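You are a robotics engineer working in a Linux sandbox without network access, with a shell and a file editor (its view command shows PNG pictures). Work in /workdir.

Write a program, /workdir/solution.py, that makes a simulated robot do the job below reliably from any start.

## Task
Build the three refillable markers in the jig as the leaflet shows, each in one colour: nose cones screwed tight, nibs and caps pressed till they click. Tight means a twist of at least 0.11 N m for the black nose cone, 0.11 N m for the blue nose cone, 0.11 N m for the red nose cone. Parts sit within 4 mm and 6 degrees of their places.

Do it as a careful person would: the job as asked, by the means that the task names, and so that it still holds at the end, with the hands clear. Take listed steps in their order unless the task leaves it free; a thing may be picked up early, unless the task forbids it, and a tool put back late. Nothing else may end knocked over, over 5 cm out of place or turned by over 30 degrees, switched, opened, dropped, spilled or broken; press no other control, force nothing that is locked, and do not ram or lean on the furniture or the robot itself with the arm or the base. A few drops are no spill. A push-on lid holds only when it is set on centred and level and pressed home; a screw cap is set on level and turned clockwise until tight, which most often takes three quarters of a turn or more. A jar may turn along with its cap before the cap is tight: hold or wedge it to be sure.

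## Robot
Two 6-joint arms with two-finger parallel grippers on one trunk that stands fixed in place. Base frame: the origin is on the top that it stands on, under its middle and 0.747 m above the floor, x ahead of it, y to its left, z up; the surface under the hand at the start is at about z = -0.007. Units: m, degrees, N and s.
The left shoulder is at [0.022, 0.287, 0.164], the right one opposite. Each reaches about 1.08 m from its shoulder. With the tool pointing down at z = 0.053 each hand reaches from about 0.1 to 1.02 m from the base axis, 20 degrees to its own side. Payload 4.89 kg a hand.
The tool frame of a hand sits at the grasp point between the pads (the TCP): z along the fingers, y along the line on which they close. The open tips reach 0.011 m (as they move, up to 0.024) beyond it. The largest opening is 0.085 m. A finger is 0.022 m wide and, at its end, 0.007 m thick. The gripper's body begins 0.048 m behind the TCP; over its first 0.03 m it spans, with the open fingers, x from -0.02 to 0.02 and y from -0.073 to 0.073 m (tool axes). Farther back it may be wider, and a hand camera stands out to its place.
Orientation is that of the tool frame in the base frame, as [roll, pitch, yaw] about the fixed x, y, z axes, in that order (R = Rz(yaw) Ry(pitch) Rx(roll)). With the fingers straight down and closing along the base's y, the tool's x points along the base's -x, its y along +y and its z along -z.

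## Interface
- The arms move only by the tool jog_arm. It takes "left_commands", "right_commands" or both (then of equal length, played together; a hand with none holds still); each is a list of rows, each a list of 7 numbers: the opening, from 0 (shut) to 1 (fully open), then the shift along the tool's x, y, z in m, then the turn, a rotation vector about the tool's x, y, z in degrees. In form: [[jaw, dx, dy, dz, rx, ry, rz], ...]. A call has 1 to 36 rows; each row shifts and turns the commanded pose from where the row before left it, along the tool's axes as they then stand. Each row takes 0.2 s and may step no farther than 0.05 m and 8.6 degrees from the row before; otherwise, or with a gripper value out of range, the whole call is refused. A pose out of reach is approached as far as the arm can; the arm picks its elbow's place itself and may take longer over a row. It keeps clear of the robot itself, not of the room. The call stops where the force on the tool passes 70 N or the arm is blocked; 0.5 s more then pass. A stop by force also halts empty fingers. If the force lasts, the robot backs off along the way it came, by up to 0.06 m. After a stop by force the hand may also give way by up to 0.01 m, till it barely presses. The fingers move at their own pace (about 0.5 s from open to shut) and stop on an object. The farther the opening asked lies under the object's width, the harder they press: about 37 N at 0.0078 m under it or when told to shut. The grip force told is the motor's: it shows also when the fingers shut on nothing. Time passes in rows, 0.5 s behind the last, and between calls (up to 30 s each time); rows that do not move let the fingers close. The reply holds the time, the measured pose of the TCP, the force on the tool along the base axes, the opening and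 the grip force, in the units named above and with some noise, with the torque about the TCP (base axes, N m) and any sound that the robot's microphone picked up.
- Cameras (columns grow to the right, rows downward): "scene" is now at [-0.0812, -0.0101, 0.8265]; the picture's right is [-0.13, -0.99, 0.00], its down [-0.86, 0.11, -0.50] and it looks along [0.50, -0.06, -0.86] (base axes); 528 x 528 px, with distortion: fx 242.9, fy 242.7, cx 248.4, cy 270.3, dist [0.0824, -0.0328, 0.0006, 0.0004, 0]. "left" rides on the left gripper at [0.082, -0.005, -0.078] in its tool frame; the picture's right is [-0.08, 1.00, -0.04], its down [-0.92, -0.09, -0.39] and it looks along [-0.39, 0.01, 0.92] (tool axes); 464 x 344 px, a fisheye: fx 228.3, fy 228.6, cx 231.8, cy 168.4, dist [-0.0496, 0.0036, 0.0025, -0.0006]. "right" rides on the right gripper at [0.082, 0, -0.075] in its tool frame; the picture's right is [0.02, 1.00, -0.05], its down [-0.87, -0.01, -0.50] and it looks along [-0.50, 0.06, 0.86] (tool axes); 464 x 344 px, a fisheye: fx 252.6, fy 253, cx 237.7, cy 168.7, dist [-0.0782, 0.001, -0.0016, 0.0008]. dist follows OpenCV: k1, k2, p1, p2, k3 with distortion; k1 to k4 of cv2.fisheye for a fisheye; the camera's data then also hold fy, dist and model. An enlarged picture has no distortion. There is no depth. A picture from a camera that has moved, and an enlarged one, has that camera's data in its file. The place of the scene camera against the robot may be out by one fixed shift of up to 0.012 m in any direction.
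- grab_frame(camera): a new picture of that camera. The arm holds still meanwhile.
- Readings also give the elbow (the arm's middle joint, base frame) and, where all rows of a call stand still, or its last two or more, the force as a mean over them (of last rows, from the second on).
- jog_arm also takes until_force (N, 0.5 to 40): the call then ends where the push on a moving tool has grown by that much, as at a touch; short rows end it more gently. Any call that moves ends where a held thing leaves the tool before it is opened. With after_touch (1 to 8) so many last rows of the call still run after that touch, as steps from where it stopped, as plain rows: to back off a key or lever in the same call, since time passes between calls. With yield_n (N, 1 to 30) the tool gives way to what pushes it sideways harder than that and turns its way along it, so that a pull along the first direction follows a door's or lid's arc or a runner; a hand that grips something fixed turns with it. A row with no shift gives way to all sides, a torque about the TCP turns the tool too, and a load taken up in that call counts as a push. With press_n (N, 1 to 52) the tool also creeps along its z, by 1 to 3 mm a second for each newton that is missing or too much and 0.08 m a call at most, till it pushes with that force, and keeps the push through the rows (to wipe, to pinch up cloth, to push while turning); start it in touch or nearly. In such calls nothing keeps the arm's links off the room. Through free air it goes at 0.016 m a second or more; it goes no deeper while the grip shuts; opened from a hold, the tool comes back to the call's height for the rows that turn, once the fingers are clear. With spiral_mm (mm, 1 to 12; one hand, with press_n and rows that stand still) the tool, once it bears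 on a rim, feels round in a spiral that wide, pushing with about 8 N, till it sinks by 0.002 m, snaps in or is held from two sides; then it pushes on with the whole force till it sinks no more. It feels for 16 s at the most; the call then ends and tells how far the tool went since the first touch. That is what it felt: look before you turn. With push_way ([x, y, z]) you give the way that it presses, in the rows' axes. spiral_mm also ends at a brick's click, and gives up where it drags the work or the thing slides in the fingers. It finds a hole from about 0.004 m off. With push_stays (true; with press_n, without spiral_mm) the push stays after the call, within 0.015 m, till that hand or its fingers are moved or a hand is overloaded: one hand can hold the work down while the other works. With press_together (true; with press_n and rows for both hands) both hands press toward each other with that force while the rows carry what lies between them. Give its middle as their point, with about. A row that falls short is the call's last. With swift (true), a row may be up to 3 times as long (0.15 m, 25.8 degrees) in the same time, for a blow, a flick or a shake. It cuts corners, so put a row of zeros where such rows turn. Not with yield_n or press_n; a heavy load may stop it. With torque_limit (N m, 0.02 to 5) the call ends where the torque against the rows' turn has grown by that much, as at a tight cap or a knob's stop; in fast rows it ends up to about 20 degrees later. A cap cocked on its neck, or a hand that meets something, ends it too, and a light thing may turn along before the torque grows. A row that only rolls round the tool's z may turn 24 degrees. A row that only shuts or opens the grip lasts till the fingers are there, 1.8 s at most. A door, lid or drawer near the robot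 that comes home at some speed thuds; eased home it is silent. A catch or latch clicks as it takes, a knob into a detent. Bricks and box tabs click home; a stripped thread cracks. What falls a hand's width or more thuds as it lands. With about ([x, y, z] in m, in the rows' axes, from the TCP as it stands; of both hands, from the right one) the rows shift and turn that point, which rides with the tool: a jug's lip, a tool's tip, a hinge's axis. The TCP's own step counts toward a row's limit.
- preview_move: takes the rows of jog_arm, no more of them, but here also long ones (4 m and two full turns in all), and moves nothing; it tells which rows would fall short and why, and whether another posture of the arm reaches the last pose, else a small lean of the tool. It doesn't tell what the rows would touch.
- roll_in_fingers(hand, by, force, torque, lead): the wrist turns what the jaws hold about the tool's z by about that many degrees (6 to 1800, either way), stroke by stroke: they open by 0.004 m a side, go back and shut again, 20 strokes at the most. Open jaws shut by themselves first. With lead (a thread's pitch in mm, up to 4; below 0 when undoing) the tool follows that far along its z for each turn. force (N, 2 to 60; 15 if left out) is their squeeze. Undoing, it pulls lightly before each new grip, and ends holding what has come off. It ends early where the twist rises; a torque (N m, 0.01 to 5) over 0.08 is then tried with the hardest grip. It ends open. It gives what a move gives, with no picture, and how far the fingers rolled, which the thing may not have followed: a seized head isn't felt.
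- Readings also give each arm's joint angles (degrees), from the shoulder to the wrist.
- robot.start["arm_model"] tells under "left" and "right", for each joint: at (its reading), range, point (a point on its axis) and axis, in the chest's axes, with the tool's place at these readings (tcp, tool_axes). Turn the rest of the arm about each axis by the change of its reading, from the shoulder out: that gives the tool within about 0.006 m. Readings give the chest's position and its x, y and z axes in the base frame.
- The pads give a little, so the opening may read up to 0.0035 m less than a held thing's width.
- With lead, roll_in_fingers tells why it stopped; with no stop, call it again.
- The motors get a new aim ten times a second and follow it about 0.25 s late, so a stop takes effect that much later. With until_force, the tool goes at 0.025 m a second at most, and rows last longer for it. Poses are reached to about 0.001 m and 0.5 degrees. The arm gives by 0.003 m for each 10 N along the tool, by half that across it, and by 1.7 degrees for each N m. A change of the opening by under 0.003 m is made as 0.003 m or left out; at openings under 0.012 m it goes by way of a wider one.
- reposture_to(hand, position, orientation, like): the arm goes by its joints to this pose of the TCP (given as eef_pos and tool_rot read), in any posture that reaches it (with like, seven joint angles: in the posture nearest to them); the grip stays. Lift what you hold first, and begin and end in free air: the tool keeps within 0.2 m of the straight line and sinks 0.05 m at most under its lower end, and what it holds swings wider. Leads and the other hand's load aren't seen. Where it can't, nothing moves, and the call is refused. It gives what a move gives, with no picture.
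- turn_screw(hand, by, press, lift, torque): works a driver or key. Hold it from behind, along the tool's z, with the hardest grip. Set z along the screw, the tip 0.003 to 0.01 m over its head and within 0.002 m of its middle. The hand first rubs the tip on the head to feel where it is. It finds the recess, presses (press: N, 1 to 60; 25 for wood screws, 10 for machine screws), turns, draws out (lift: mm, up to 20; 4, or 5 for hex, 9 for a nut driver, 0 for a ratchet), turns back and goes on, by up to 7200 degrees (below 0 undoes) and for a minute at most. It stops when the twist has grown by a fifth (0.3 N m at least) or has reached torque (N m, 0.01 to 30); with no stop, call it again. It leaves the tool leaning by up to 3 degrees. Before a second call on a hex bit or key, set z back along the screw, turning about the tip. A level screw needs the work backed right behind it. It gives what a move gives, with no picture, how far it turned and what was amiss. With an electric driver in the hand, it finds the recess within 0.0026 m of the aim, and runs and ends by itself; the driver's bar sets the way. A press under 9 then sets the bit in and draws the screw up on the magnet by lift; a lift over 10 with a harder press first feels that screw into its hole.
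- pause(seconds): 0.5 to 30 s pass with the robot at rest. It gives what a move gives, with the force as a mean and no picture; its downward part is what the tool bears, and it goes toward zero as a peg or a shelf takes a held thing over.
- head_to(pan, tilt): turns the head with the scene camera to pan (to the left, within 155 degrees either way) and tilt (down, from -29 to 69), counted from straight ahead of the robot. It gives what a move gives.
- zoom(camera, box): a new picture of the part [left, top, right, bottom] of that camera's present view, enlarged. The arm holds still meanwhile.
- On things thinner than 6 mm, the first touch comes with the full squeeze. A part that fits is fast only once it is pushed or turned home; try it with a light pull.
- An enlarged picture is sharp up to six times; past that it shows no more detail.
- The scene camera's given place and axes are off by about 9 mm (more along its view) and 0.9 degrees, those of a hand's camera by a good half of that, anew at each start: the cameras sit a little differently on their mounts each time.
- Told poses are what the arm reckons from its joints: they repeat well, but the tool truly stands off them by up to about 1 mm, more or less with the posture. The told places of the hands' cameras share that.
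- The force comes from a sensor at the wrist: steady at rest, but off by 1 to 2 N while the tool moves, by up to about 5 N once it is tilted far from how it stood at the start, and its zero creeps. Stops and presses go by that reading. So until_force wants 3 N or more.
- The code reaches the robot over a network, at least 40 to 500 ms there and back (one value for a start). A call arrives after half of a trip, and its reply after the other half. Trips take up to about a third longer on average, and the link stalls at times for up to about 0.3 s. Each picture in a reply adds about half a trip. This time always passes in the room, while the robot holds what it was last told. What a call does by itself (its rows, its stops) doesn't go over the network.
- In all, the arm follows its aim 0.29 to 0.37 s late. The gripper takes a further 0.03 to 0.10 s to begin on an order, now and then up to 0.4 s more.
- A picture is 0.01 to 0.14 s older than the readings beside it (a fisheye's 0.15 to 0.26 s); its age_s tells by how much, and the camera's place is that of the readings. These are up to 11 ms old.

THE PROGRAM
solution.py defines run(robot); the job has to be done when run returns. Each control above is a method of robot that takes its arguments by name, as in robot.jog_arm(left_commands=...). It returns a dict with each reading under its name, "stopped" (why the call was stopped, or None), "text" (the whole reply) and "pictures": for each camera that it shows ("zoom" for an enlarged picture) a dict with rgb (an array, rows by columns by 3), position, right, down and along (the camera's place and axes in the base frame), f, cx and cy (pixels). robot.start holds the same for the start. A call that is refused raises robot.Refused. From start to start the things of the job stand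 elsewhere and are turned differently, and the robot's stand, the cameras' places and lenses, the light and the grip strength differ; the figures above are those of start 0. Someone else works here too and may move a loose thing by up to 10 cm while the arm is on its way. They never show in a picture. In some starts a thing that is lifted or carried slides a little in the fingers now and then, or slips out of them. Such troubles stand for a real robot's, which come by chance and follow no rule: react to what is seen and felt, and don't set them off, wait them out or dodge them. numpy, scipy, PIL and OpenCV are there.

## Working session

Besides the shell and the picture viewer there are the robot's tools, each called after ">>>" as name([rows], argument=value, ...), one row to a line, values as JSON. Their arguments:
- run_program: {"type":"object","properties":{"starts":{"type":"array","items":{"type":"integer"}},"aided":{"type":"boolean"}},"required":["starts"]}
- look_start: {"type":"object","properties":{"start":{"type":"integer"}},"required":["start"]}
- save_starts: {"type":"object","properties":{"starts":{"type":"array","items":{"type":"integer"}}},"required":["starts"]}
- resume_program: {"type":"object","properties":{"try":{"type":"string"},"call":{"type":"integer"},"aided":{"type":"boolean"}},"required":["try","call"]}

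Start 0 reads:
time_s: 0.0
left_eef_pos: [0.5436, 0.141, 0.322]
left_tool_rot: [180.0, 0.0, -179.8]
left_ft_force: [0.0, 0.0, 0.0]
left_ft_torque: [0.0, 0.0, 0.0]
left_gripper_width: 0.0853
left_finger_force: 0.1
left_joint angles: [16.1, 6.9, 0.0, 86.3, 93.1, 90.0, 16.3]
left_elbow: [0.107, 0.399, 0.5859]
right_eef_pos: [0.4742, -0.2993, 0.3388]
right_tool_rot: [-180.0, 0.0, 180.0]
right_ft_force: [0.0, 0.0, 0.0]
right_ft_torque: [0.0, 0.0, 0.0]
right_gripper_width: 0.0853
right_finger_force: 0.0
right_joint angles: [-1.8, -11.1, 0.0, 101.1, 90.0, 90.0, -1.8]
right_elbow: [-0.0212, -0.41, 0.5811]
chest position: [-0.0001, -0.0, 0.1638]
chest axes: [[1.0, 0.0, 0.0], [0.0, 1.0, 0.0], [0.0, 0.0, 1.0]]
head pan, tilt: [-7.3, 59.7]
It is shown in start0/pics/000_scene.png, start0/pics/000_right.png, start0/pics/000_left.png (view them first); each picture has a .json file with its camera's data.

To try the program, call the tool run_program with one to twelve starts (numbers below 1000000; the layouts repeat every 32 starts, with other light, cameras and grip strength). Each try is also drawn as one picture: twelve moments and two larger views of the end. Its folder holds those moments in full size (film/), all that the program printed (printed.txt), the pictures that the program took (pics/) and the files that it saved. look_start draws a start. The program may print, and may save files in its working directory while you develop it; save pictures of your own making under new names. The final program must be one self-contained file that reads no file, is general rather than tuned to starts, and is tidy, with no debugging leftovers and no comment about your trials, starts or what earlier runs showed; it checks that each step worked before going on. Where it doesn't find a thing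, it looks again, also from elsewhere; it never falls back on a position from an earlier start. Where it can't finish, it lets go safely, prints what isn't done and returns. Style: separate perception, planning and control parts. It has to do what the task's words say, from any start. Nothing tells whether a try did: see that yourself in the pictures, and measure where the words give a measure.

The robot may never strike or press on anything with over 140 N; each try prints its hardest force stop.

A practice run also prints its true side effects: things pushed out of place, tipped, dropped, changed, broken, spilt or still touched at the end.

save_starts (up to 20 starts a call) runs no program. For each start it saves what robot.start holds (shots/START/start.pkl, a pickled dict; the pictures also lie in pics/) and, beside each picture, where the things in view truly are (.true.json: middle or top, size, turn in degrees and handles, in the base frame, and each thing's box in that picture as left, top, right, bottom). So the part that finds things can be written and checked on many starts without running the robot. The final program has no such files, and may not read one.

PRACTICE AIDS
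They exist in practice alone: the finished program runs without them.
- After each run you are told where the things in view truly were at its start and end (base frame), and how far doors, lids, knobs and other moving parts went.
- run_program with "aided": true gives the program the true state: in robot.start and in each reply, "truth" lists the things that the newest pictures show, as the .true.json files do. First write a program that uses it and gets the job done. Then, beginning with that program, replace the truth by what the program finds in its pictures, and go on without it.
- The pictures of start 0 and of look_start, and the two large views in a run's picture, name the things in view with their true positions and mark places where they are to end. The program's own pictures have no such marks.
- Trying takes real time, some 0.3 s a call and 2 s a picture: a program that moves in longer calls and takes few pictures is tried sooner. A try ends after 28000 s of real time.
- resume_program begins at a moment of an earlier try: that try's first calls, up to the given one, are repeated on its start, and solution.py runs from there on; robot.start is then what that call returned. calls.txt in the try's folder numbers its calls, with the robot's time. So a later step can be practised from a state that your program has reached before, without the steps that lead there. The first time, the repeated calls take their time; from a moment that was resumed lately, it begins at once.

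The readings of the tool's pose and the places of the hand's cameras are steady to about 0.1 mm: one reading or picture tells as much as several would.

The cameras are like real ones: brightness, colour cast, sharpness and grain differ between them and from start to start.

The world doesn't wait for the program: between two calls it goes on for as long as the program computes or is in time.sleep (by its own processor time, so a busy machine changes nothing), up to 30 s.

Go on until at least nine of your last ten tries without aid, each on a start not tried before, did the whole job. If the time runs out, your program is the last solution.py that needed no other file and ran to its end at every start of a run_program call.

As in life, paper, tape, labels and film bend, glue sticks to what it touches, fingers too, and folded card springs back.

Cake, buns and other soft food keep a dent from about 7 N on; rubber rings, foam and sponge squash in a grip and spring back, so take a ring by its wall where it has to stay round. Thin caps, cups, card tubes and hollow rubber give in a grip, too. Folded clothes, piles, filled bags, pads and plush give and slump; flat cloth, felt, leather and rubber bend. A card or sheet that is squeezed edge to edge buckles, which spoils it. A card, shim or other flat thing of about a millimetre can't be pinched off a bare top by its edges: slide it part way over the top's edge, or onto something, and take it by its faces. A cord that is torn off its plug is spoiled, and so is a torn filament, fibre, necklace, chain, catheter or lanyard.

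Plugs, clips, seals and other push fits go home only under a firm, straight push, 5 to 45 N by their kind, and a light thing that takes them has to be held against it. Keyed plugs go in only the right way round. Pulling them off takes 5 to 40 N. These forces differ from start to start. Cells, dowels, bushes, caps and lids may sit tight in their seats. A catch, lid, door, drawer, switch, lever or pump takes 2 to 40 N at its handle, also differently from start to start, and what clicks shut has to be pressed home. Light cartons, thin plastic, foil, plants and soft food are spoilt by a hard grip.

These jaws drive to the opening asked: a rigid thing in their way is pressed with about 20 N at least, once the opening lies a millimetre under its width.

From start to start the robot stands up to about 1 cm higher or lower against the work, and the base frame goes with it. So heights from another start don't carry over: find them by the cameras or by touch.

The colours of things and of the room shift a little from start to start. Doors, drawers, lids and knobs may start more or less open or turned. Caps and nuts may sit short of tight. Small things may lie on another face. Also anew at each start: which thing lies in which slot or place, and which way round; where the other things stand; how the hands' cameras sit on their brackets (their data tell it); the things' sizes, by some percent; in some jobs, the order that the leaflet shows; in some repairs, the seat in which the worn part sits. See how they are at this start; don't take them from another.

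```bash
cd /workdir && ls -laR . | head -50 && cat start0/pics/*.json
```

```text
.:
total 16
drwxr-xr-x  4 agent agent 4096 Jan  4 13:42 .
drwxr-xr-x 22 root  root  4096 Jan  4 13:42 ..
drwxr-xr-x  2 agent agent 4096 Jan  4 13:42 pics
drwxr-xr-x  3 agent agent 4096 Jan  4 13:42 start0

./pics:
total 8
drwxr-xr-x 2 agent agent 4096 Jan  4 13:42 .
drwxr-xr-x 4 agent agent 4096 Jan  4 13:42 ..

./start0:
total 12
drwxr-xr-x 3 agent agent 4096 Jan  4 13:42 .
drwxr-xr-x 4 agent agent 4096 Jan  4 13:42 ..
drwxr-xr-x 2 agent agent 4096 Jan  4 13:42 pics

./start0/pics:
total 848
drwxr-xr-x 2 agent agent   4096 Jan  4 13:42 .
drwxr-xr-x 3 agent agent   4096 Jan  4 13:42 ..
-rw-r--r-- 1 agent agent    272 Jan  1  1970 000_left.json
-rw-r--r-- 1 agent agent 267511 Jan  1  1970 000_left.png
-rw-r--r-- 1 agent agent    274 Jan  1  1970 000_right.json
-rw-r--r-- 1 agent agent 236192 Jan  1  1970 000_right.png
-rw-r--r-- 1 agent agent    278 Jan  1  1970 000_scene.json
-rw-r--r-- 1 agent agent 336995 Jan  1  1970 000_scene.png
{"position": [0.4614, 0.1363, 0.4001], "right": [0.0747, 0.9963, 0.0423], "down": [0.917, -0.0853, 0.3897], "along": [0.3919, 0.0097, -0.92], "f": 228.3, "cx": 231.8, "cy": 168.4, "fy": 228.6, "dist": [-0.0496, 0.0036, 0.0025, -0.0006], "model": "fisheye", "age_s": 0.211}{"position": [0.3928, -0.2999, 0.414], "right": [-0.0209, 0.9985, 0.052], "down": [0.8669, -0.0078, 0.4985], "along": [0.4982, 0.0554, -0.8653], "f": 252.6, "cx": 237.7, "cy": 168.7, "fy": 253.0, "dist": [-0.0782, 0.001, -0.0016, 0.0008], "model": "fisheye", "age_s": 0.171}{"position": [-0.0812, -0.0101, 0.8265], "right": [-0.1265, -0.992, 0.0], "down": [-0.8567, 0.1093, -0.5042], "along": [0.5001, -0.0638, -0.8636], "f": 242.9, "cx": 248.4, "cy": 270.3, "fy": 242.7, "dist": [0.0824, -0.0328,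 0.0006, 0.0004, 0], "model": "radial", "age_s": 0.021}
```

View /workdir/start0/pics/000_scene.png

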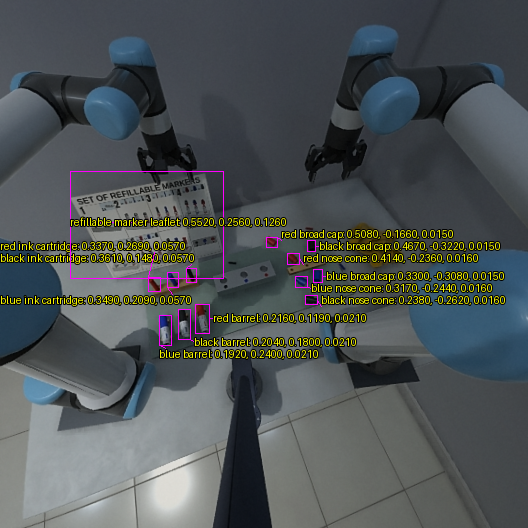

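View /workdir/start0/pics/000_right.png

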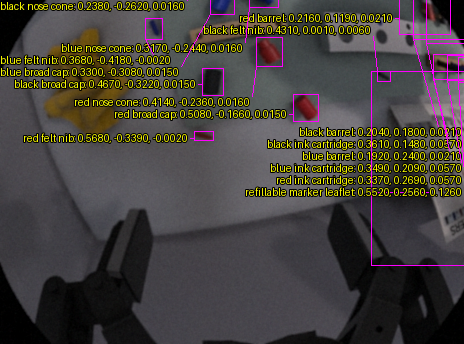

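View /workdir/start0/pics/000_left.png

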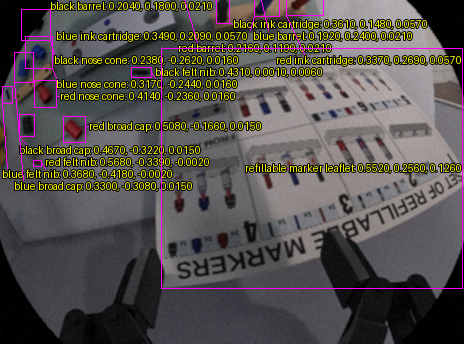

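>>> save_starts(starts=[0,1,2,3,4,5,6,7,8,9,10,11,12,13,14,15])

```text
shots/0: start.pkl, pics/000_scene.true.json, pics/000_right.true.json, pics/000_left.true.json
shots/1: start.pkl, pics/000_scene.true.json, pics/000_right.true.json, pics/000_left.true.json
shots/2: start.pkl, pics/000_scene.true.json, pics/000_right.true.json, pics/000_left.true.json
shots/3: start.pkl, pics/000_scene.true.json, pics/000_right.true.json, pics/000_left.true.json
shots/4: start.pkl, pics/000_scene.true.json, pics/000_right.true.json, pics/000_left.true.json
shots/5: start.pkl, pics/000_scene.true.json, pics/000_right.true.json, pics/000_left.true.json
shots/6: start.pkl, pics/000_scene.true.json, pics/000_right.true.json, pics/000_left.true.json
shots/7: start.pkl, pics/000_scene.true.json, pics/000_right.true.json, pics/000_left.true.json
shots/8: start.pkl, pics/000_scene.true.json, pics/000_right.true.json, pics/000_left.true.json
shots/9: start.pkl, pics/000_scene.true.json, pics/000_right.true.json, pics/000_left.true.json
shots/10: start.pkl, pics/000_scene.true.json, pics/000_right.true.json, pics/000_left.true.json
shots/11: start.pkl, pics/000_scene.true.json, pics/000_right.true.json, pics/000_left.true.json
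shots/12: start.pkl, pics/000_scene.true.json, pics/000_right.true.json, pics/000_left.true.json
shots/13: start.pkl, pics/000_scene.true.json, pics/000_right.true.json, pics/000_left.true.json
shots/14: start.pkl, pics/000_scene.true.json, pics/000_right.true.json, pics/000_left.true.json
shots/15: start.pkl, pics/000_scene.true.json, pics/000_right.true.json, pics/000_left.true.json
```

>>> save_starts(starts=[16,17,18,19,20,21,22,23,24,25,26,27,28,29,30,31])

```text
shots/16: start.pkl, pics/000_scene.true.json, pics/000_right.true.json, pics/000_left.true.json
shots/17: start.pkl, pics/000_scene.true.json, pics/000_right.true.json, pics/000_left.true.json
shots/18: start.pkl, pics/000_scene.true.json, pics/000_right.true.json, pics/000_left.true.json
shots/19: start.pkl, pics/000_scene.true.json, pics/000_right.true.json, pics/000_left.true.json
shots/20: start.pkl, pics/000_scene.true.json, pics/000_right.true.json, pics/000_left.true.json
shots/21: start.pkl, pics/000_scene.true.json, pics/000_right.true.json, pics/000_left.true.json
shots/22: start.pkl, pics/000_scene.true.json, pics/000_right.true.json, pics/000_left.true.json
shots/23: start.pkl, pics/000_scene.true.json, pics/000_right.true.json, pics/000_left.true.json
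shots/24: start.pkl, pics/000_scene.true.json, pics/000_right.true.json, pics/000_left.true.json
shots/25: start.pkl, pics/000_scene.true.json, pics/000_right.true.json, pics/000_left.true.json
shots/26: start.pkl, pics/000_scene.true.json, pics/000_right.true.json, pics/000_left.true.json
shots/27: start.pkl, pics/000_scene.true.json, pics/000_right.true.json, pics/000_left.true.json
shots/28: start.pkl, pics/000_scene.true.json, pics/000_right.true.json, pics/000_left.true.json
shots/29: start.pkl, pics/000_scene.true.json, pics/000_right.true.json, pics/000_left.true.json
shots/30: start.pkl, pics/000_scene.true.json, pics/000_right.true.json, pics/000_left.true.json
shots/31: start.pkl, pics/000_scene.true.json, pics/000_right.true.json, pics/000_left.true.json
```

```bash
cd /workdir && ls shots shots/0 shots/0/pics; cat shots/0/pics/*scene.true.json; nproc; free -g; python3 -c "import cv2, scipy, numpy, sys; print(cv2.__version__, scipy.__version__, numpy.__version__, sys.version)"; pip list 2>/dev/null
```

```text
shots:
0
1
10
11
12
13
14
15
16
17
18
19
2
20
21
22
23
24
25
26
27
28
29
3
30
31
4
5
6
7
8
9

shots/0:
pics
start.pkl

shots/0/pics:
000_left.json
000_left.png
000_left.true.json
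000_right.json
000_right.png
000_right.true.json
000_scene.json
000_scene.png
000_scene.true.json
{"time_s": 0.0, "things": [{"name": "black barrel", "centre": [0.204, 0.18, 0.021], "size": [0.025, 0.025, 0.095], "yaw": 101.0, "tilt": 90, "foot_top_z": [0.009, 0.033], "box": [178, 309, 190, 339]}, {"name": "black ink cartridge", "centre": [0.361, 0.148, 0.057], "size": [0.015, 0.015, 0.103], "yaw": -127.0, "tilt": 0, "foot_top_z": [0.005, 0.108], "box": [186, 268, 196, 282]}, {"name": "blue barrel", "centre": [0.192, 0.24, 0.021], "size": [0.025, 0.025, 0.095], "yaw": 101.0, "tilt": 90, "foot_top_z": [0.009, 0.033], "box": [159, 315, 171, 345]}, {"name": "blue ink cartridge", "centre": [0.349, 0.209, 0.057], "size": [0.015, 0.015, 0.103], "yaw": 94.0, "tilt": 0, "foot_top_z": [0.005, 0.108], "box": [167, 272, 178, 287]}, {"name": "red barrel", "centre": [0.216, 0.119, 0.021], "size": [0.025, 0.025, 0.095], "yaw": 101.0, "tilt": 90, "foot_top_z": [0.009, 0.033], "box": [195, 304, 209, 333]}, {"name": "red ink cartridge", "centre": [0.337, 0.269, 0.057], "size": [0.015, 0.015, 0.103], "yaw": -143.0, "tilt": 0, "foot_top_z": [0.005, 0.108], "box": [148, 277, 160, 291]}, {"name": "black nose cone", "centre": [0.238, -0.262, 0.016], "size": [0.028, 0.028, 0.038], "yaw": -108.0, "tilt": 90, "foot_top_z": [0.002, 0.03], "box": [305, 295, 317, 304]}, {"name": "black felt nib", "centre": [0.431, 0.001, 0.006], "size": [0.01, 0.01, 0.032], "yaw": 74.0, "tilt": 90, "foot_top_z": [0.002, 0.011]}, {"name": "black broad cap", "centre": [0.467, -0.322, 0.015], "size": [0.027, 0.027, 0.039], "yaw": 8.0, "tilt": 90, "foot_top_z": [0.002, 0.029], "box": [307, 240, 315, 251]}, {"name": "blue nose cone", "centre": [0.317, -0.244, 0.016], "size": [0.028, 0.028, 0.038], "yaw": 50.0, "tilt": 90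, "foot_top_z": [0.002, 0.03], "box": [295, 276, 307, 287]}, {"name": "blue felt nib", "centre": [0.368, -0.418, -0.002], "size": [0.01, 0.01, 0.032], "yaw": 21.0, "tilt": 90, "foot_top_z": [-0.007, 0.003]}, {"name": "blue broad cap", "centre": [0.33, -0.308, 0.015], "size": [0.027, 0.027, 0.039], "yaw": -4.0, "tilt": 90, "foot_top_z": [0.002, 0.029], "box": [313, 269, 322, 282]}, {"name": "red nose cone", "centre": [0.414, -0.236, 0.016], "size": [0.028, 0.028, 0.038], "yaw": -148.0, "tilt": 90, "foot_top_z": [0.002, 0.03], "box": [287, 253, 299, 264]}, {"name": "red felt nib", "centre": [0.568, -0.339, -0.002], "size": [0.01, 0.01, 0.032], "yaw": -17.0, "tilt": 90, "foot_top_z": [-0.008, 0.003]}, {"name": "red broad cap", "centre": [0.508, -0.166, 0.015], "size": [0.027, 0.027, 0.039], "yaw": 46.0, "tilt": 90, "foot_top_z": [0.002, 0.029], "box": [266, 237, 277, 247]}, {"name": "refillable marker leaflet", "centre": [0.552, 0.256, 0.126], "size": [0.42, 0.193, 0.265], "yaw": -80.0, "tilt": 0, "foot_top_z": [-0.007, 0.258], "box": [70, 171, 223, 278]}]}2
               total        used        free      shared  buff/cache   available
Mem:               3           0           3           0           0           3
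Swap:              0           0           0
4.12.0 1.16.1 2.3.5 3.13.15 (main, Aug  5 2026, 12:25:43) [GCC 15.3.0]
```

```bash
cd /workdir && cat > truth_tab.py <<'E'
import json,glob,pickle
def truth(s):
    d={}
    for f in glob.glob(f'shots/{s}/pics/*.true.json'):
        for t in json.load(open(f))['things']:
            d[t['name']]=t
    return d
if __name__=='__main__':
  for s in range(0,6):
    d=truth(s); print('---',s)
    for k in sorted(d):
        t=d[k]; print(k, {a:b for a,b in t.items() if a not in('name','box')})
E
python3 truth_tab.py; python3 -c "
import pickle
d=pickle.load(open('shots/0/start.pkl','rb'))
for k,v in d.items():
    if k!='pictures': print(k,':',v)
print({k:(v if k!='rgb' else v.shape) for k,v in d['pictures']['left'].items()})
"
```

```text
--- 0
black barrel {'centre': [0.204, 0.18, 0.021], 'size': [0.025, 0.025, 0.095], 'yaw': 101.0, 'tilt': 90, 'foot_top_z': [0.009, 0.033]}
black broad cap {'centre': [0.467, -0.322, 0.015], 'size': [0.027, 0.027, 0.039], 'yaw': 8.0, 'tilt': 90, 'foot_top_z': [0.002, 0.029]}
black felt nib {'centre': [0.431, 0.001, 0.006], 'size': [0.01, 0.01, 0.032], 'yaw': 74.0, 'tilt': 90, 'foot_top_z': [0.002, 0.011]}
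black ink cartridge {'centre': [0.361, 0.148, 0.057], 'size': [0.015, 0.015, 0.103], 'yaw': -127.0, 'tilt': 0, 'foot_top_z': [0.005, 0.108]}
black nose cone {'centre': [0.238, -0.262, 0.016], 'size': [0.028, 0.028, 0.038], 'yaw': -108.0, 'tilt': 90, 'foot_top_z': [0.002, 0.03]}
blue barrel {'centre': [0.192, 0.24, 0.021], 'size': [0.025, 0.025, 0.095], 'yaw': 101.0, 'tilt': 90, 'foot_top_z': [0.009, 0.033]}
blue broad cap {'centre': [0.33, -0.308, 0.015], 'size': [0.027, 0.027, 0.039], 'yaw': -4.0, 'tilt': 90, 'foot_top_z': [0.002, 0.029]}
blue felt nib {'centre': [0.368, -0.418, -0.002], 'size': [0.01, 0.01, 0.032], 'yaw': 21.0, 'tilt': 90, 'foot_top_z': [-0.007, 0.003]}
blue ink cartridge {'centre': [0.349, 0.209, 0.057], 'size': [0.015, 0.015, 0.103], 'yaw': 94.0, 'tilt': 0, 'foot_top_z': [0.005, 0.108]}
blue nose cone {'centre': [0.317, -0.244, 0.016], 'size': [0.028, 0.028, 0.038], 'yaw': 50.0, 'tilt': 90, 'foot_top_z': [0.002, 0.03]}
red barrel {'centre': [0.216, 0.119, 0.021], 'size': [0.025, 0.025, 0.095], 'yaw': 101.0, 'tilt': 90, 'foot_top_z': [0.009, 0.033]}
red broad cap {'centre': [0.508, -0.166, 0.015], 'size': [0.027, 0.027, 0.039], 'yaw': 46.0, 'tilt': 90, 'foot_top_z': [0.002, 0.029]}
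red felt nib {'centre': [0.568, -0.339, -0.002], 'size': [0.01, 0.01, 0.032], 'yaw': -17.0, 'tilt': 90, 'foot_top_z': [-0.008, 0.003]}
red ink cartridge {'centre': [0.337, 0.269, 0.057], 'size': [0.015, 0.015, 0.103], 'yaw': -143.0, 'tilt': 0, 'foot_top_z': [0.005, 0.108]}
red nose cone {'centre': [0.414, -0.236, 0.016], 'size': [0.028, 0.028, 0.038], 'yaw': -148.0, 'tilt': 90, 'foot_top_z': [0.002, 0.03]}
refillable marker leaflet {'centre': [0.552, 0.256, 0.126], 'size': [0.42, 0.193, 0.265], 'yaw': -80.0, 'tilt': 0, 'foot_top_z': [-0.007, 0.258]}
--- 1
black barrel {'centre': [0.261, 0.273, 0.019], 'size': [0.024, 0.024, 0.095], 'yaw': 94.0, 'tilt': 90, 'foot_top_z': [0.007, 0.031]}
black broad cap {'centre': [0.405, -0.11, 0.013], 'size': [0.027, 0.027, 0.039], 'yaw': 123.0, 'tilt': 90, 'foot_top_z': [-0.001, 0.026]}
black felt nib {'centre': [0.278, -0.34, -0.004], 'size': [0.01, 0.01, 0.032], 'yaw': 167.0, 'tilt': 90, 'foot_top_z': [-0.009, 0.0]}
black ink cartridge {'centre': [0.404, 0.345, 0.054], 'size': [0.015, 0.015, 0.103], 'yaw': -145.0, 'tilt': 0, 'foot_top_z': [0.003, 0.106]}
black nose cone {'centre': [0.498, -0.31, 0.013], 'size': [0.028, 0.028, 0.038], 'yaw': -109.0, 'tilt': 90, 'foot_top_z': [-0.001, 0.028]}
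blue barrel {'centre': [0.257, 0.335, 0.019], 'size': [0.024, 0.024, 0.095], 'yaw': -86.0, 'tilt': 90, 'foot_top_z': [0.007, 0.031]}
blue broad cap {'centre': [0.438, -0.334, 0.004], 'size': [0.027, 0.027, 0.039], 'yaw': 99.0, 'tilt': 90, 'foot_top_z': [-0.01, 0.019]}
blue felt nib {'centre': [0.425, 0.121, 0.004], 'size': [0.01, 0.01, 0.032], 'yaw': -69.0, 'tilt': 90, 'foot_top_z': [-0.001, 0.009]}
blue ink cartridge {'centre': [0.412, 0.221, 0.054], 'size': [0.015, 0.015, 0.103], 'yaw': -109.0, 'tilt': 0, 'foot_top_z': [0.003, 0.106]}
blue nose cone {'centre': [0.287, 0.107, 0.013], 'size': [0.028, 0.028, 0.038], 'yaw': -173.0, 'tilt': 90, 'foot_top_z': [-0.001, 0.028]}
red barrel {'centre': [0.265, 0.211, 0.019], 'size': [0.024, 0.024, 0.095], 'yaw': -86.0, 'tilt': 90, 'foot_top_z': [0.007, 0.031]}
red broad cap {'centre': [0.334, -0.266, 0.013], 'size': [0.027, 0.027, 0.039], 'yaw': 72.0, 'tilt': 90, 'foot_top_z': [-0.001, 0.026]}
red felt nib {'centre': [0.503, -0.249, 0.004], 'size': [0.01, 0.01, 0.032], 'yaw': 44.0, 'tilt': 90, 'foot_top_z': [-0.001, 0.009]}
red ink cartridge {'centre': [0.408, 0.283, 0.054], 'size': [0.015, 0.015, 0.103], 'yaw': 118.0, 'tilt': 0, 'foot_top_z': [0.003, 0.106]}
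red nose cone {'centre': [0.47, -0.036, 0.013], 'size': [0.028, 0.028, 0.038], 'yaw': 2.0, 'tilt': 90, 'foot_top_z': [-0.001, 0.028]}
refillable marker leaflet {'centre': [0.616, 0.269, 0.123], 'size': [0.42, 0.193, 0.265], 'yaw': -86.0, 'tilt': 0, 'foot_top_z': [-0.009, 0.256]}
--- 2
black barrel {'centre': [0.273, 0.23, 0.025], 'size': [0.025, 0.025, 0.097], 'yaw': 93.0, 'tilt': 90, 'foot_top_z': [0.013, 0.038]}
black broad cap {'centre': [0.502, 0.097, 0.019], 'size': [0.028, 0.028, 0.04], 'yaw': 33.0, 'tilt': 90, 'foot_top_z': [0.002, 0.036]}
black felt nib {'centre': [0.373, -0.285, 0.01], 'size': [0.01, 0.01, 0.033], 'yaw': 54.0, 'tilt': 90, 'foot_top_z': [0.004, 0.016]}
black ink cartridge {'centre': [0.42, 0.302, 0.062], 'size': [0.016, 0.016, 0.105], 'yaw': 171.0, 'tilt': 0, 'foot_top_z': [0.009, 0.114]}
black nose cone {'centre': [0.236, -0.164, 0.02], 'size': [0.029, 0.029, 0.039], 'yaw': 100.0, 'tilt': 88, 'foot_top_z': [0.001, 0.038]}
blue barrel {'centre': [0.269, 0.293, 0.025], 'size': [0.025, 0.025, 0.097], 'yaw': 93.0, 'tilt': 90, 'foot_top_z': [0.013, 0.038]}
blue broad cap {'centre': [0.414, -0.095, 0.019], 'size': [0.028, 0.028, 0.04], 'yaw': 19.0, 'tilt': 90, 'foot_top_z': [0.003, 0.036]}
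blue felt nib {'centre': [0.459, -0.028, 0.01], 'size': [0.01, 0.01, 0.033], 'yaw': -23.0, 'tilt': 90, 'foot_top_z': [0.004, 0.016]}
blue ink cartridge {'centre': [0.424, 0.239, 0.062], 'size': [0.016, 0.016, 0.105], 'yaw': -75.0, 'tilt': 0, 'foot_top_z': [0.009, 0.114]}
blue nose cone {'centre': [0.552, -0.062, 0.01], 'size': [0.029, 0.029, 0.039], 'yaw': -39.0, 'tilt': 90, 'foot_top_z': [-0.007, 0.028]}
red barrel {'centre': [0.265, 0.357, 0.025], 'size': [0.025, 0.025, 0.097], 'yaw': 93.0, 'tilt': 90, 'foot_top_z': [0.013, 0.038]}
red broad cap {'centre': [0.232, -0.299, 0.019], 'size': [0.028, 0.028, 0.04], 'yaw': 109.0, 'tilt': 88, 'foot_top_z': [0.001, 0.036]}
red felt nib {'centre': [0.327, 0.011, 0.01], 'size': [0.01, 0.01, 0.033], 'yaw': -47.0, 'tilt': 90, 'foot_top_z': [0.004, 0.016]}
red ink cartridge {'centre': [0.416, 0.366, 0.062], 'size': [0.016, 0.016, 0.105], 'yaw': 58.0, 'tilt': 0, 'foot_top_z': [0.009, 0.114]}
red nose cone {'centre': [0.47, 0.031, 0.02], 'size': [0.029, 0.029, 0.039], 'yaw': -148.0, 'tilt': 90, 'foot_top_z': [-0.001, 0.04]}
refillable marker leaflet {'centre': [0.635, 0.252, 0.129], 'size': [0.42, 0.193, 0.265], 'yaw': -86.0, 'tilt': 0, 'foot_top_z': [-0.004, 0.262]}
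--- 3
black barrel {'centre': [0.263, 0.299, 0.025], 'size': [0.025, 0.025, 0.098], 'yaw': -92.0, 'tilt': 90, 'foot_top_z': [0.013, 0.038]}
black broad cap {'centre': [0.435, 0.132, 0.019], 'size': [0.028, 0.028, 0.04], 'yaw': -173.0, 'tilt': 90, 'foot_top_z': [0.005, 0.033]}
black felt nib {'centre': [0.192, -0.216, 0.01], 'size': [0.01, 0.01, 0.033], 'yaw': 84.0, 'tilt': 90, 'foot_top_z': [0.005, 0.015]}
black ink cartridge {'centre': [0.413, 0.231, 0.062], 'size': [0.016, 0.016, 0.106], 'yaw': 53.0, 'tilt': 0, 'foot_top_z': [0.009, 0.115]}
black nose cone {'centre': [0.271, -0.106, 0.02], 'size': [0.029, 0.029, 0.039], 'yaw': 76.0, 'tilt': 90, 'foot_top_z': [0.005, 0.034]}
blue barrel {'centre': [0.259, 0.171, 0.025], 'size': [0.025, 0.025, 0.098], 'yaw': 88.0, 'tilt': 90, 'foot_top_z': [0.013, 0.038]}
blue broad cap {'centre': [0.471, -0.225, 0.019], 'size': [0.028, 0.028, 0.04], 'yaw': 153.0, 'tilt': 90, 'foot_top_z': [0.005, 0.033]}
blue felt nib {'centre': [0.477, -0.078, 0.01], 'size': [0.01, 0.01, 0.033], 'yaw': -175.0, 'tilt': 90, 'foot_top_z': [0.005, 0.015]}
blue ink cartridge {'centre': [0.412, 0.167, 0.062], 'size': [0.016, 0.016, 0.106], 'yaw': 95.0, 'tilt': 0, 'foot_top_z': [0.009, 0.115]}
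blue nose cone {'centre': [0.201, -0.322, 0.02], 'size': [0.029, 0.029, 0.039], 'yaw': 38.0, 'tilt': 90, 'foot_top_z': [0.005, 0.034]}
red barrel {'centre': [0.261, 0.235, 0.025], 'size': [0.025, 0.025, 0.098], 'yaw': -92.0, 'tilt': 90, 'foot_top_z': [0.013, 0.038]}
red broad cap {'centre': [0.269, -0.033, 0.019], 'size': [0.028, 0.028, 0.04], 'yaw': 45.0, 'tilt': 90, 'foot_top_z': [0.005, 0.033]}
red felt nib {'centre': [0.229, -0.209, 0.01], 'size': [0.01, 0.01, 0.033], 'yaw': -175.0, 'tilt': 90, 'foot_top_z': [0.005, 0.015]}
red ink cartridge {'centre': [0.415, 0.295, 0.062], 'size': [0.016, 0.016, 0.106], 'yaw': 163.0, 'tilt': 0, 'foot_top_z': [0.009, 0.115]}
red nose cone {'centre': [0.271, -0.328, 0.02], 'size': [0.029, 0.029, 0.039], 'yaw': 109.0, 'tilt': 90, 'foot_top_z': [0.005, 0.034]}
refillable marker leaflet {'centre': [0.623, 0.175, 0.129], 'size': [0.42, 0.193, 0.265], 'yaw': -92.0, 'tilt': 0, 'foot_top_z': [-0.004, 0.262]}
--- 4
black barrel {'centre': [0.192, 0.204, 0.02], 'size': [0.024, 0.024, 0.093], 'yaw': 101.0, 'tilt': 90, 'foot_top_z': [0.008, 0.032]}
black broad cap {'centre': [0.428, -0.271, 0.014], 'size': [0.026, 0.026, 0.038], 'yaw': 93.0, 'tilt': 90, 'foot_top_z': [0.001, 0.027]}
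black felt nib {'centre': [0.428, 0.089, 0.005], 'size': [0.009, 0.009, 0.032], 'yaw': 20.0, 'tilt': 90, 'foot_top_z': [0.001, 0.01]}
black ink cartridge {'centre': [0.322, 0.291, 0.054], 'size': [0.015, 0.015, 0.1], 'yaw': -96.0, 'tilt': 0, 'foot_top_z': [0.004, 0.104]}
black nose cone {'centre': [0.421, -0.341, 0.014], 'size': [0.027, 0.027, 0.037], 'yaw': 20.0, 'tilt': 90, 'foot_top_z': [0.001, 0.028]}
blue barrel {'centre': [0.181, 0.264, 0.02], 'size': [0.024, 0.024, 0.093], 'yaw': -79.0, 'tilt': 90, 'foot_top_z': [0.008, 0.032]}
blue broad cap {'centre': [0.261, -0.036, 0.014], 'size': [0.026, 0.026, 0.038], 'yaw': -99.0, 'tilt': 90, 'foot_top_z': [0.001, 0.027]}
blue felt nib {'centre': [0.27, -0.105, 0.005], 'size': [0.009, 0.009, 0.032], 'yaw': 7.0, 'tilt': 90, 'foot_top_z': [0.001, 0.01]}
blue ink cartridge {'centre': [0.333, 0.232, 0.054], 'size': [0.015, 0.015, 0.1], 'yaw': -26.0, 'tilt': 0, 'foot_top_z': [0.004, 0.104]}
blue nose cone {'centre': [0.295, -0.306, 0.014], 'size': [0.027, 0.027, 0.037], 'yaw': -37.0, 'tilt': 90, 'foot_top_z': [0.001, 0.028]}
red barrel {'centre': [0.204, 0.145, 0.02], 'size': [0.024, 0.024, 0.093], 'yaw': -79.0, 'tilt': 90, 'foot_top_z': [0.008, 0.032]}
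red broad cap {'centre': [0.467, -0.096, 0.014], 'size': [0.026, 0.026, 0.038], 'yaw': 96.0, 'tilt': 90, 'foot_top_z': [0.001, 0.027]}
red felt nib {'centre': [0.263, -0.264, 0.005], 'size': [0.009, 0.009, 0.032], 'yaw': -166.0, 'tilt': 90, 'foot_top_z': [0.001, 0.01]}
red ink cartridge {'centre': [0.345, 0.172, 0.054], 'size': [0.015, 0.015, 0.1], 'yaw': -127.0, 'tilt': 0, 'foot_top_z': [0.004, 0.104]}
red nose cone {'centre': [0.235, -0.329, 0.014], 'size': [0.027, 0.027, 0.037], 'yaw': 136.0, 'tilt': 90, 'foot_top_z': [0.001, 0.028]}
refillable marker leaflet {'centre': [0.534, 0.266, 0.125], 'size': [0.42, 0.193, 0.265], 'yaw': -81.0, 'tilt': 0, 'foot_top_z': [-0.008, 0.258]}
--- 5
black barrel {'centre': [0.252, 0.224, 0.019], 'size': [0.025, 0.025, 0.096], 'yaw': 90.0, 'tilt': 90, 'foot_top_z': [0.006, 0.031]}
black broad cap {'centre': [0.438, -0.09, 0.013], 'size': [0.027, 0.027, 0.039], 'yaw': 153.0, 'tilt': 90, 'foot_top_z': [-0.001, 0.026]}
black felt nib {'centre': [0.22, 0.105, 0.004], 'size': [0.01, 0.01, 0.033], 'yaw': -111.0, 'tilt': 90, 'foot_top_z': [-0.001, 0.009]}
black ink cartridge {'centre': [0.401, 0.223, 0.055], 'size': [0.015, 0.015, 0.104], 'yaw': 76.0, 'tilt': 0, 'foot_top_z': [0.003, 0.107]}
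black nose cone {'centre': [0.22, -0.376, 0.013], 'size': [0.028, 0.028, 0.038], 'yaw': 155.0, 'tilt': 90, 'foot_top_z': [-0.001, 0.028]}
blue barrel {'centre': [0.252, 0.286, 0.019], 'size': [0.025, 0.025, 0.096], 'yaw': -90.0, 'tilt': 90, 'foot_top_z': [0.006, 0.031]}
blue broad cap {'centre': [0.269, -0.314, 0.013], 'size': [0.027, 0.027, 0.039], 'yaw': -178.0, 'tilt': 90, 'foot_top_z': [-0.001, 0.026]}
blue felt nib {'centre': [0.437, -0.324, 0.004], 'size': [0.01, 0.01, 0.033], 'yaw': -176.0, 'tilt': 90, 'foot_top_z': [-0.001, 0.009]}
blue ink cartridge {'centre': [0.401, 0.285, 0.055], 'size': [0.015, 0.015, 0.104], 'yaw': 113.0, 'tilt': 0, 'foot_top_z': [0.003, 0.107]}
blue nose cone {'centre': [0.281, -0.07, 0.013], 'size': [0.028, 0.028, 0.038], 'yaw': -34.0, 'tilt': 90, 'foot_top_z': [-0.001, 0.028]}
red barrel {'centre': [0.251, 0.161, 0.019], 'size': [0.025, 0.025, 0.096], 'yaw': -90.0, 'tilt': 90, 'foot_top_z': [0.006, 0.031]}
red broad cap {'centre': [0.586, -0.253, 0.004], 'size': [0.027, 0.027, 0.039], 'yaw': -3.0, 'tilt': 90, 'foot_top_z': [-0.013, 0.022]}
red felt nib {'centre': [0.408, -0.151, 0.004], 'size': [0.01, 0.01, 0.033], 'yaw': 82.0, 'tilt': 90, 'foot_top_z': [-0.001, 0.009]}
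red ink cartridge {'centre': [0.4, 0.16, 0.055], 'size': [0.015, 0.015, 0.104], 'yaw': -121.0, 'tilt': 0, 'foot_top_z': [0.003, 0.107]}
red nose cone {'centre': [0.19, -0.215, 0.013], 'size': [0.028, 0.028, 0.038], 'yaw': -175.0, 'tilt': 90, 'foot_top_z': [-0.001, 0.028]}
refillable marker leaflet {'centre': [0.608, 0.187, 0.123], 'size': [0.42, 0.193, 0.265], 'yaw': -88.0, 'tilt': 0, 'foot_top_z': [-0.01, 0.256]}
stopped : None
text : time_s: 0.0
left_eef_pos: [0.5436, 0.141, 0.322]
left_tool_rot: [180.0, 0.0, -179.8]
left_ft_force: [0.0, 0.0, 0.0]
left_ft_torque: [0.0, 0.0, 0.0]
left_gripper_width: 0.0853
left_finger_force: 0.1
left_joint angles: [16.1, 6.9, 0.0, 86.3, 93.1, 90.0, 16.3]
left_elbow: [0.107, 0.399, 0.5859]
right_eef_pos: [0.4742, -0.2993, 0.3388]
right_tool_rot: [-180.0, 0.0, 180.0]
right_ft_force: [0.0, 0.0, 0.0]
right_ft_torque: [0.0, 0.0, 0.0]
right_gripper_width: 0.0853
right_finger_force: 0.0
right_joint angles: [-1.8, -11.1, 0.0, 101.1, 90.0, 90.0, -1.8]
right_elbow: [-0.0212, -0.41, 0.5811]
chest position: [-0.0001, -0.0, 0.1638]
chest axes: [[1.0, 0.0, 0.0], [0.0, 1.0, 0.0], [0.0, 0.0, 1.0]]
head pan, tilt: [-7.3, 59.7]
time_s : 0.0
left_eef_pos : [0.5436, 0.141, 0.322]
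left_tool_rot : [180.0, 0.0, -179.8]
left_ft_force : [0.0, 0.0, 0.0]
left_ft_torque : [0.0, 0.0, 0.0]
left_gripper_width : 0.0853
left_finger_force : 0.1
left_joint angles : [16.1, 6.9, 0.0, 86.3, 93.1, 90.0, 16.3]
left_elbow : [0.107, 0.399, 0.5859]
right_eef_pos : [0.4742, -0.2993, 0.3388]
right_tool_rot : [-180.0, 0.0, 180.0]
right_ft_force : [0.0, 0.0, 0.0]
right_ft_torque : [0.0, 0.0, 0.0]
right_gripper_width : 0.0853
right_finger_force : 0.0
right_joint angles : [-1.8, -11.1, 0.0, 101.1, 90.0, 90.0, -1.8]
right_elbow : [-0.0212, -0.41, 0.5811]
chest position : [-0.0001, -0.0, 0.1638]
chest axes : [[1.0, 0.0, 0.0], [0.0, 1.0, 0.0], [0.0, 0.0, 1.0]]
head pan, tilt : [-7.3, 59.7]
arm_model : {'left': {'at': [16.08, 6.85, 0.0, 86.32, 93.14, 89.98, 16.32], 'range': [[-170.0, 170.0], [-95.0, 112.0], [0.0, 0.0], [2.0, 164.0], [-66.0, 273.0], [-170.0, 170.0], [-175.0, 175.0]], 'point': [[0.06, 0.42, 0.0], [0.0218, 0.2874, 0.0], [0.0218, 0.2874, 0.0], [0.1068, 0.3992, 0.422], [0.4829, 0.2908, 0.4003], [0.4477, 0.1688, 0.4003], [0.5437, 0.1411, 0.3002]], 'axis': [[0.0, 0.0, -1.0], [0.277, 0.9609, 0.0], [0.0, 0.0, 0.0], [0.277, 0.9609, 0.0], [-0.277, -0.9609, 0.0], [0.9609, -0.277, -0.0006], [0.0007, 0.0002, 1.0]], 'slides': [False, False, False, False, False, False, False], 'tcp': [0.5436, 0.141, 0.1582], 'tool_axes': [[-1.0, -0.0042, 0.0007], [-0.0042, 1.0, -0.0002], [-0.0007, -0.0002, -1.0]]}, 'right': {'at': [-1.83, -11.07, 0.0, 101.12, 90.0, 90.01, -1.84], 'range': [[-170.0, 170.0], [-95.0, 112.0], [0.0, 0.0], [2.0, 164.0], [-66.0, 273.0], [-170.0, 170.0], [-175.0, 175.0]], 'point': [[0.06, -0.42, 0.0], [0.0644, -0.2821, 0.0], [0.0644, -0.2821, 0.0], [-0.0214, -0.4104, 0.4171], [0.3704, -0.4229, 0.4168], [0.3745, -0.296, 0.4168], [0.4744, -0.2992, 0.3168]], 'axis': [[0.0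, 0.0, 1.0], [0.032, 0.9995, 0.0], [0.0, 0.0, 0.0], [0.032, 0.9995, 0.0], [-0.032, -0.9995, 0.0], [-0.9995, 0.032, 0.0007], [-0.0007, -0.0002, -1.0]], 'slides': [False, False, False, False, False, False, False], 'tcp': [0.4743, -0.2992, 0.1747], 'tool_axes': [[-1.0, -0.0002, 0.0007], [-0.0002, 1.0, -0.0002], [-0.0007, -0.0002, -1.0]]}}
{'position': array([0.4614, 0.1363, 0.4001]), 'right': array([0.0747, 0.9963, 0.0423]), 'down': array([ 0.917 , -0.0853,  0.3897]), 'along': array([ 0.3919,  0.0097, -0.92  ]), 'f': 228.3, 'cx': 231.8, 'cy': 168.4, 'fy': 228.6, 'dist': array([-0.0496,  0.0036,  0.0025, -0.0006]), 'model': 'fisheye', 'age_s': 0.211, 'rgb': (344, 464, 3)}
```

```bash
cd /workdir && cat > solution.py <<'E'
def run(robot):
    r=robot.zoom(camera='scene',box=[60,150,230,290]); print(r['text']); print({k:(v if k!='rgb' else v.shape) for k,v in r['pictures']['zoom'].items()})
    robot.zoom(camera='scene',box=[70,170,158,258])
    robot.zoom(camera='scene',box=[140,165,228,253])
    robot.zoom(camera='scene',box=[200,230,288,318])
    robot.zoom(camera='scene',box=[135,262,223,350])
    robot.zoom(camera='scene',box=[260,225,348,313])
    robot.zoom(camera='scene',box=[120,180,400,400])
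E
```

```text
(no output)
```

>>> run_program(starts=[0], aided=true)

```text
start 0: the program ran to its end; ended at 4 s after 7 calls; force stops 0; side effects: none; picture: runs/003_start0/film.png
truly, at the start (base frame, m): black barrel middle [0.204, 0.18, 0.021], turned 101.0 degrees; black ink cartridge middle [0.361, 0.148, 0.057], turned -127.0 degrees; blue barrel middle [0.192, 0.24, 0.021], turned 101.0 degrees; blue ink cartridge middle [0.349, 0.209, 0.057], turned 94.0 degrees; red barrel middle [0.216, 0.119, 0.021], turned 101.0 degrees; red ink cartridge middle [0.337, 0.269, 0.057], turned -143.0 degrees; black nose cone middle [0.238, -0.262, 0.016], turned -108.0 degrees; black felt nib middle [0.431, 0.001, 0.006], turned 74.0 degrees; black broad cap middle [0.467, -0.322, 0.015], turned 8.0 degrees; blue nose cone middle [0.317, -0.244, 0.016], turned 50.0 degrees; blue felt nib middle [0.368, -0.418, -0.002], turned 21.0 degrees; blue broad cap middle [0.33, -0.308, 0.015], turned -4.0 degrees; red nose cone middle [0.414, -0.236, 0.016], turned -148.0 degrees; red felt nib middle [0.568, -0.339, -0.002], turned -17.0 degrees; red broad cap middle [0.508, -0.166, 0.015], turned 46.0 degrees; refillable marker leaflet middle [0.552, 0.256, 0.126], turned -80.0 degrees
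truly, at the end (base frame, m): black barrel middle [0.204, 0.18, 0.021], turned 101.0 degrees; black ink cartridge middle [0.361, 0.148, 0.057], turned -127.0 degrees; blue barrel middle [0.192, 0.24, 0.021], turned 101.0 degrees; blue ink cartridge middle [0.349, 0.209, 0.057], turned 94.0 degrees; red barrel middle [0.216, 0.119, 0.021], turned 101.0 degrees; red ink cartridge middle [0.337, 0.269, 0.057], turned -143.0 degrees; black nose cone middle [0.238, -0.262, 0.016], turned -108.0 degrees; black felt nib middle [0.431, 0.001, 0.006], turned 74.0 degrees; black broad cap middle [0.467, -0.322, 0.015], turned 8.0 degrees; blue nose cone middle [0.317, -0.244, 0.016], turned 50.0 degrees; blue felt nib middle [0.368, -0.418, -0.002], turned 21.0 degrees; blue broad cap middle [0.33, -0.308, 0.015], turned -4.0 degrees; red nose cone middle [0.414, -0.236, 0.016], turned -148.0 degrees; red felt nib middle [0.568, -0.339, -0.002], turned -17.0 degrees; red broad cap middle [0.508, -0.166, 0.015], turned 46.0 degrees; refillable marker leaflet middle [0.552, 0.256, 0.126], turned -80.0 degrees
3.22 times; it has an f, cx and cy of its own
{'position': array([-0.0812, -0.0101,  0.8265]), 'right': array([-0.1265, -0.992 ,  0.    ]), 'down': array([-0.8567,  0.1092, -0.5042]), 'along': array([ 0.5001, -0.0638, -0.8636]), 'f': 782.9, 'cx': 586.4, 'cy': 422.9, 'age_s': 0.032, 'rgb': (528, 528, 3)}
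```

```bash
cd /workdir && ls -R runs/003_start0; cat runs/003_start0/printed.txt; cat runs/003_start0/calls.txt
```

```text
runs/003_start0:
calls.txt
film
film.png
pics
printed.txt
solution.py

runs/003_start0/film:
00_0s.png
01_0s.png
02_0s.png
03_0s.png
04_0s.png
05_0s.png
06_4s.png
07_4s.png
08_4s.png
09_4s.png
10_4s.png
11_4s.png

runs/003_start0/pics:
000_left.json
000_left.png
000_right.json
000_right.png
000_scene.json
000_scene.png
001_zoom.json
001_zoom.png
002_zoom.json
002_zoom.png
003_zoom.json
003_zoom.png
004_zoom.json
004_zoom.png
005_zoom.json
005_zoom.png
006_zoom.json
006_zoom.png
007_zoom.json
007_zoom.png
3.22 times; it has an f, cx and cy of its own
{'position': array([-0.0812, -0.0101,  0.8265]), 'right': array([-0.1265, -0.992 ,  0.    ]), 'down': array([-0.8567,  0.1092, -0.5042]), 'along': array([ 0.5001, -0.0638, -0.8636]), 'f': 782.9, 'cx': 586.4, 'cy': 422.9, 'age_s': 0.032, 'rgb': (528, 528, 3)}
1 0.2 s zoom
2 0.7 s zoom
3 1.2 s zoom
4 1.7 s zoom
5 2.3 s zoom
6 2.8 s zoom
7 3.3 s zoom
```

View /workdir/runs/003_start0/film.png

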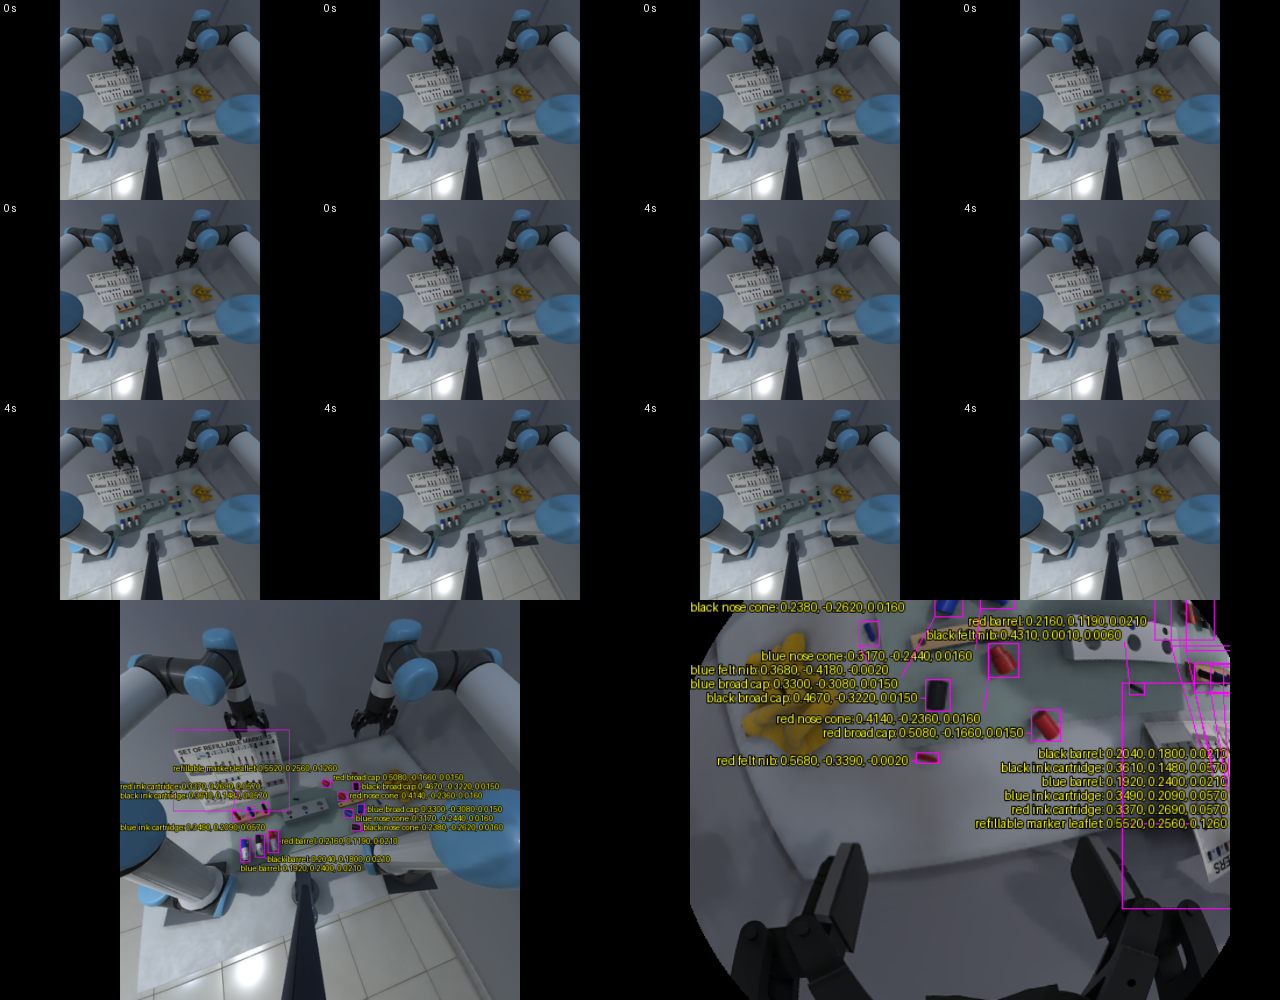

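```bash
cd /workdir && cat > mont.py <<'E'
import sys,cv2,numpy as np
def mont(files,out,cols=3,scale=1.0,label=True):
    ims=[cv2.imread(f) if isinstance(f,str) else f for f in files]
    h=max(i.shape[0] for i in ims); w=max(i.shape[1] for i in ims)
    rows=(len(ims)+cols-1)//cols
    M=np.zeros((rows*h,cols*w,3),np.uint8)
    for k,i in enumerate(ims):
        y,x=(k//cols)*h,(k%cols)*w
        M[y:y+i.shape[0],x:x+i.shape[1]]=i
        if label and isinstance(files[k],str): cv2.putText(M,files[k].split('/')[-1][:-4],(x+3,y+12),0,0.45,(0,255,255),1)
    if scale!=1: M=cv2.resize(M,None,fx=scale,fy=scale,interpolation=cv2.INTER_AREA if scale<1 else cv2.INTER_CUBIC)
    cv2.imwrite(out,M)
if __name__=='__main__':
    mont(sys.argv[4:],sys.argv[1],int(sys.argv[2]),float(sys.argv[3]))
E
mkdir -p v; python3 mont.py v/a.png 3 1.0 runs/003_start0/pics/00[1-6]_zoom.png; python3 mont.py v/b.png 1 2.0 runs/003_start0/pics/001_zoom.png
```

```text
(no output)
```

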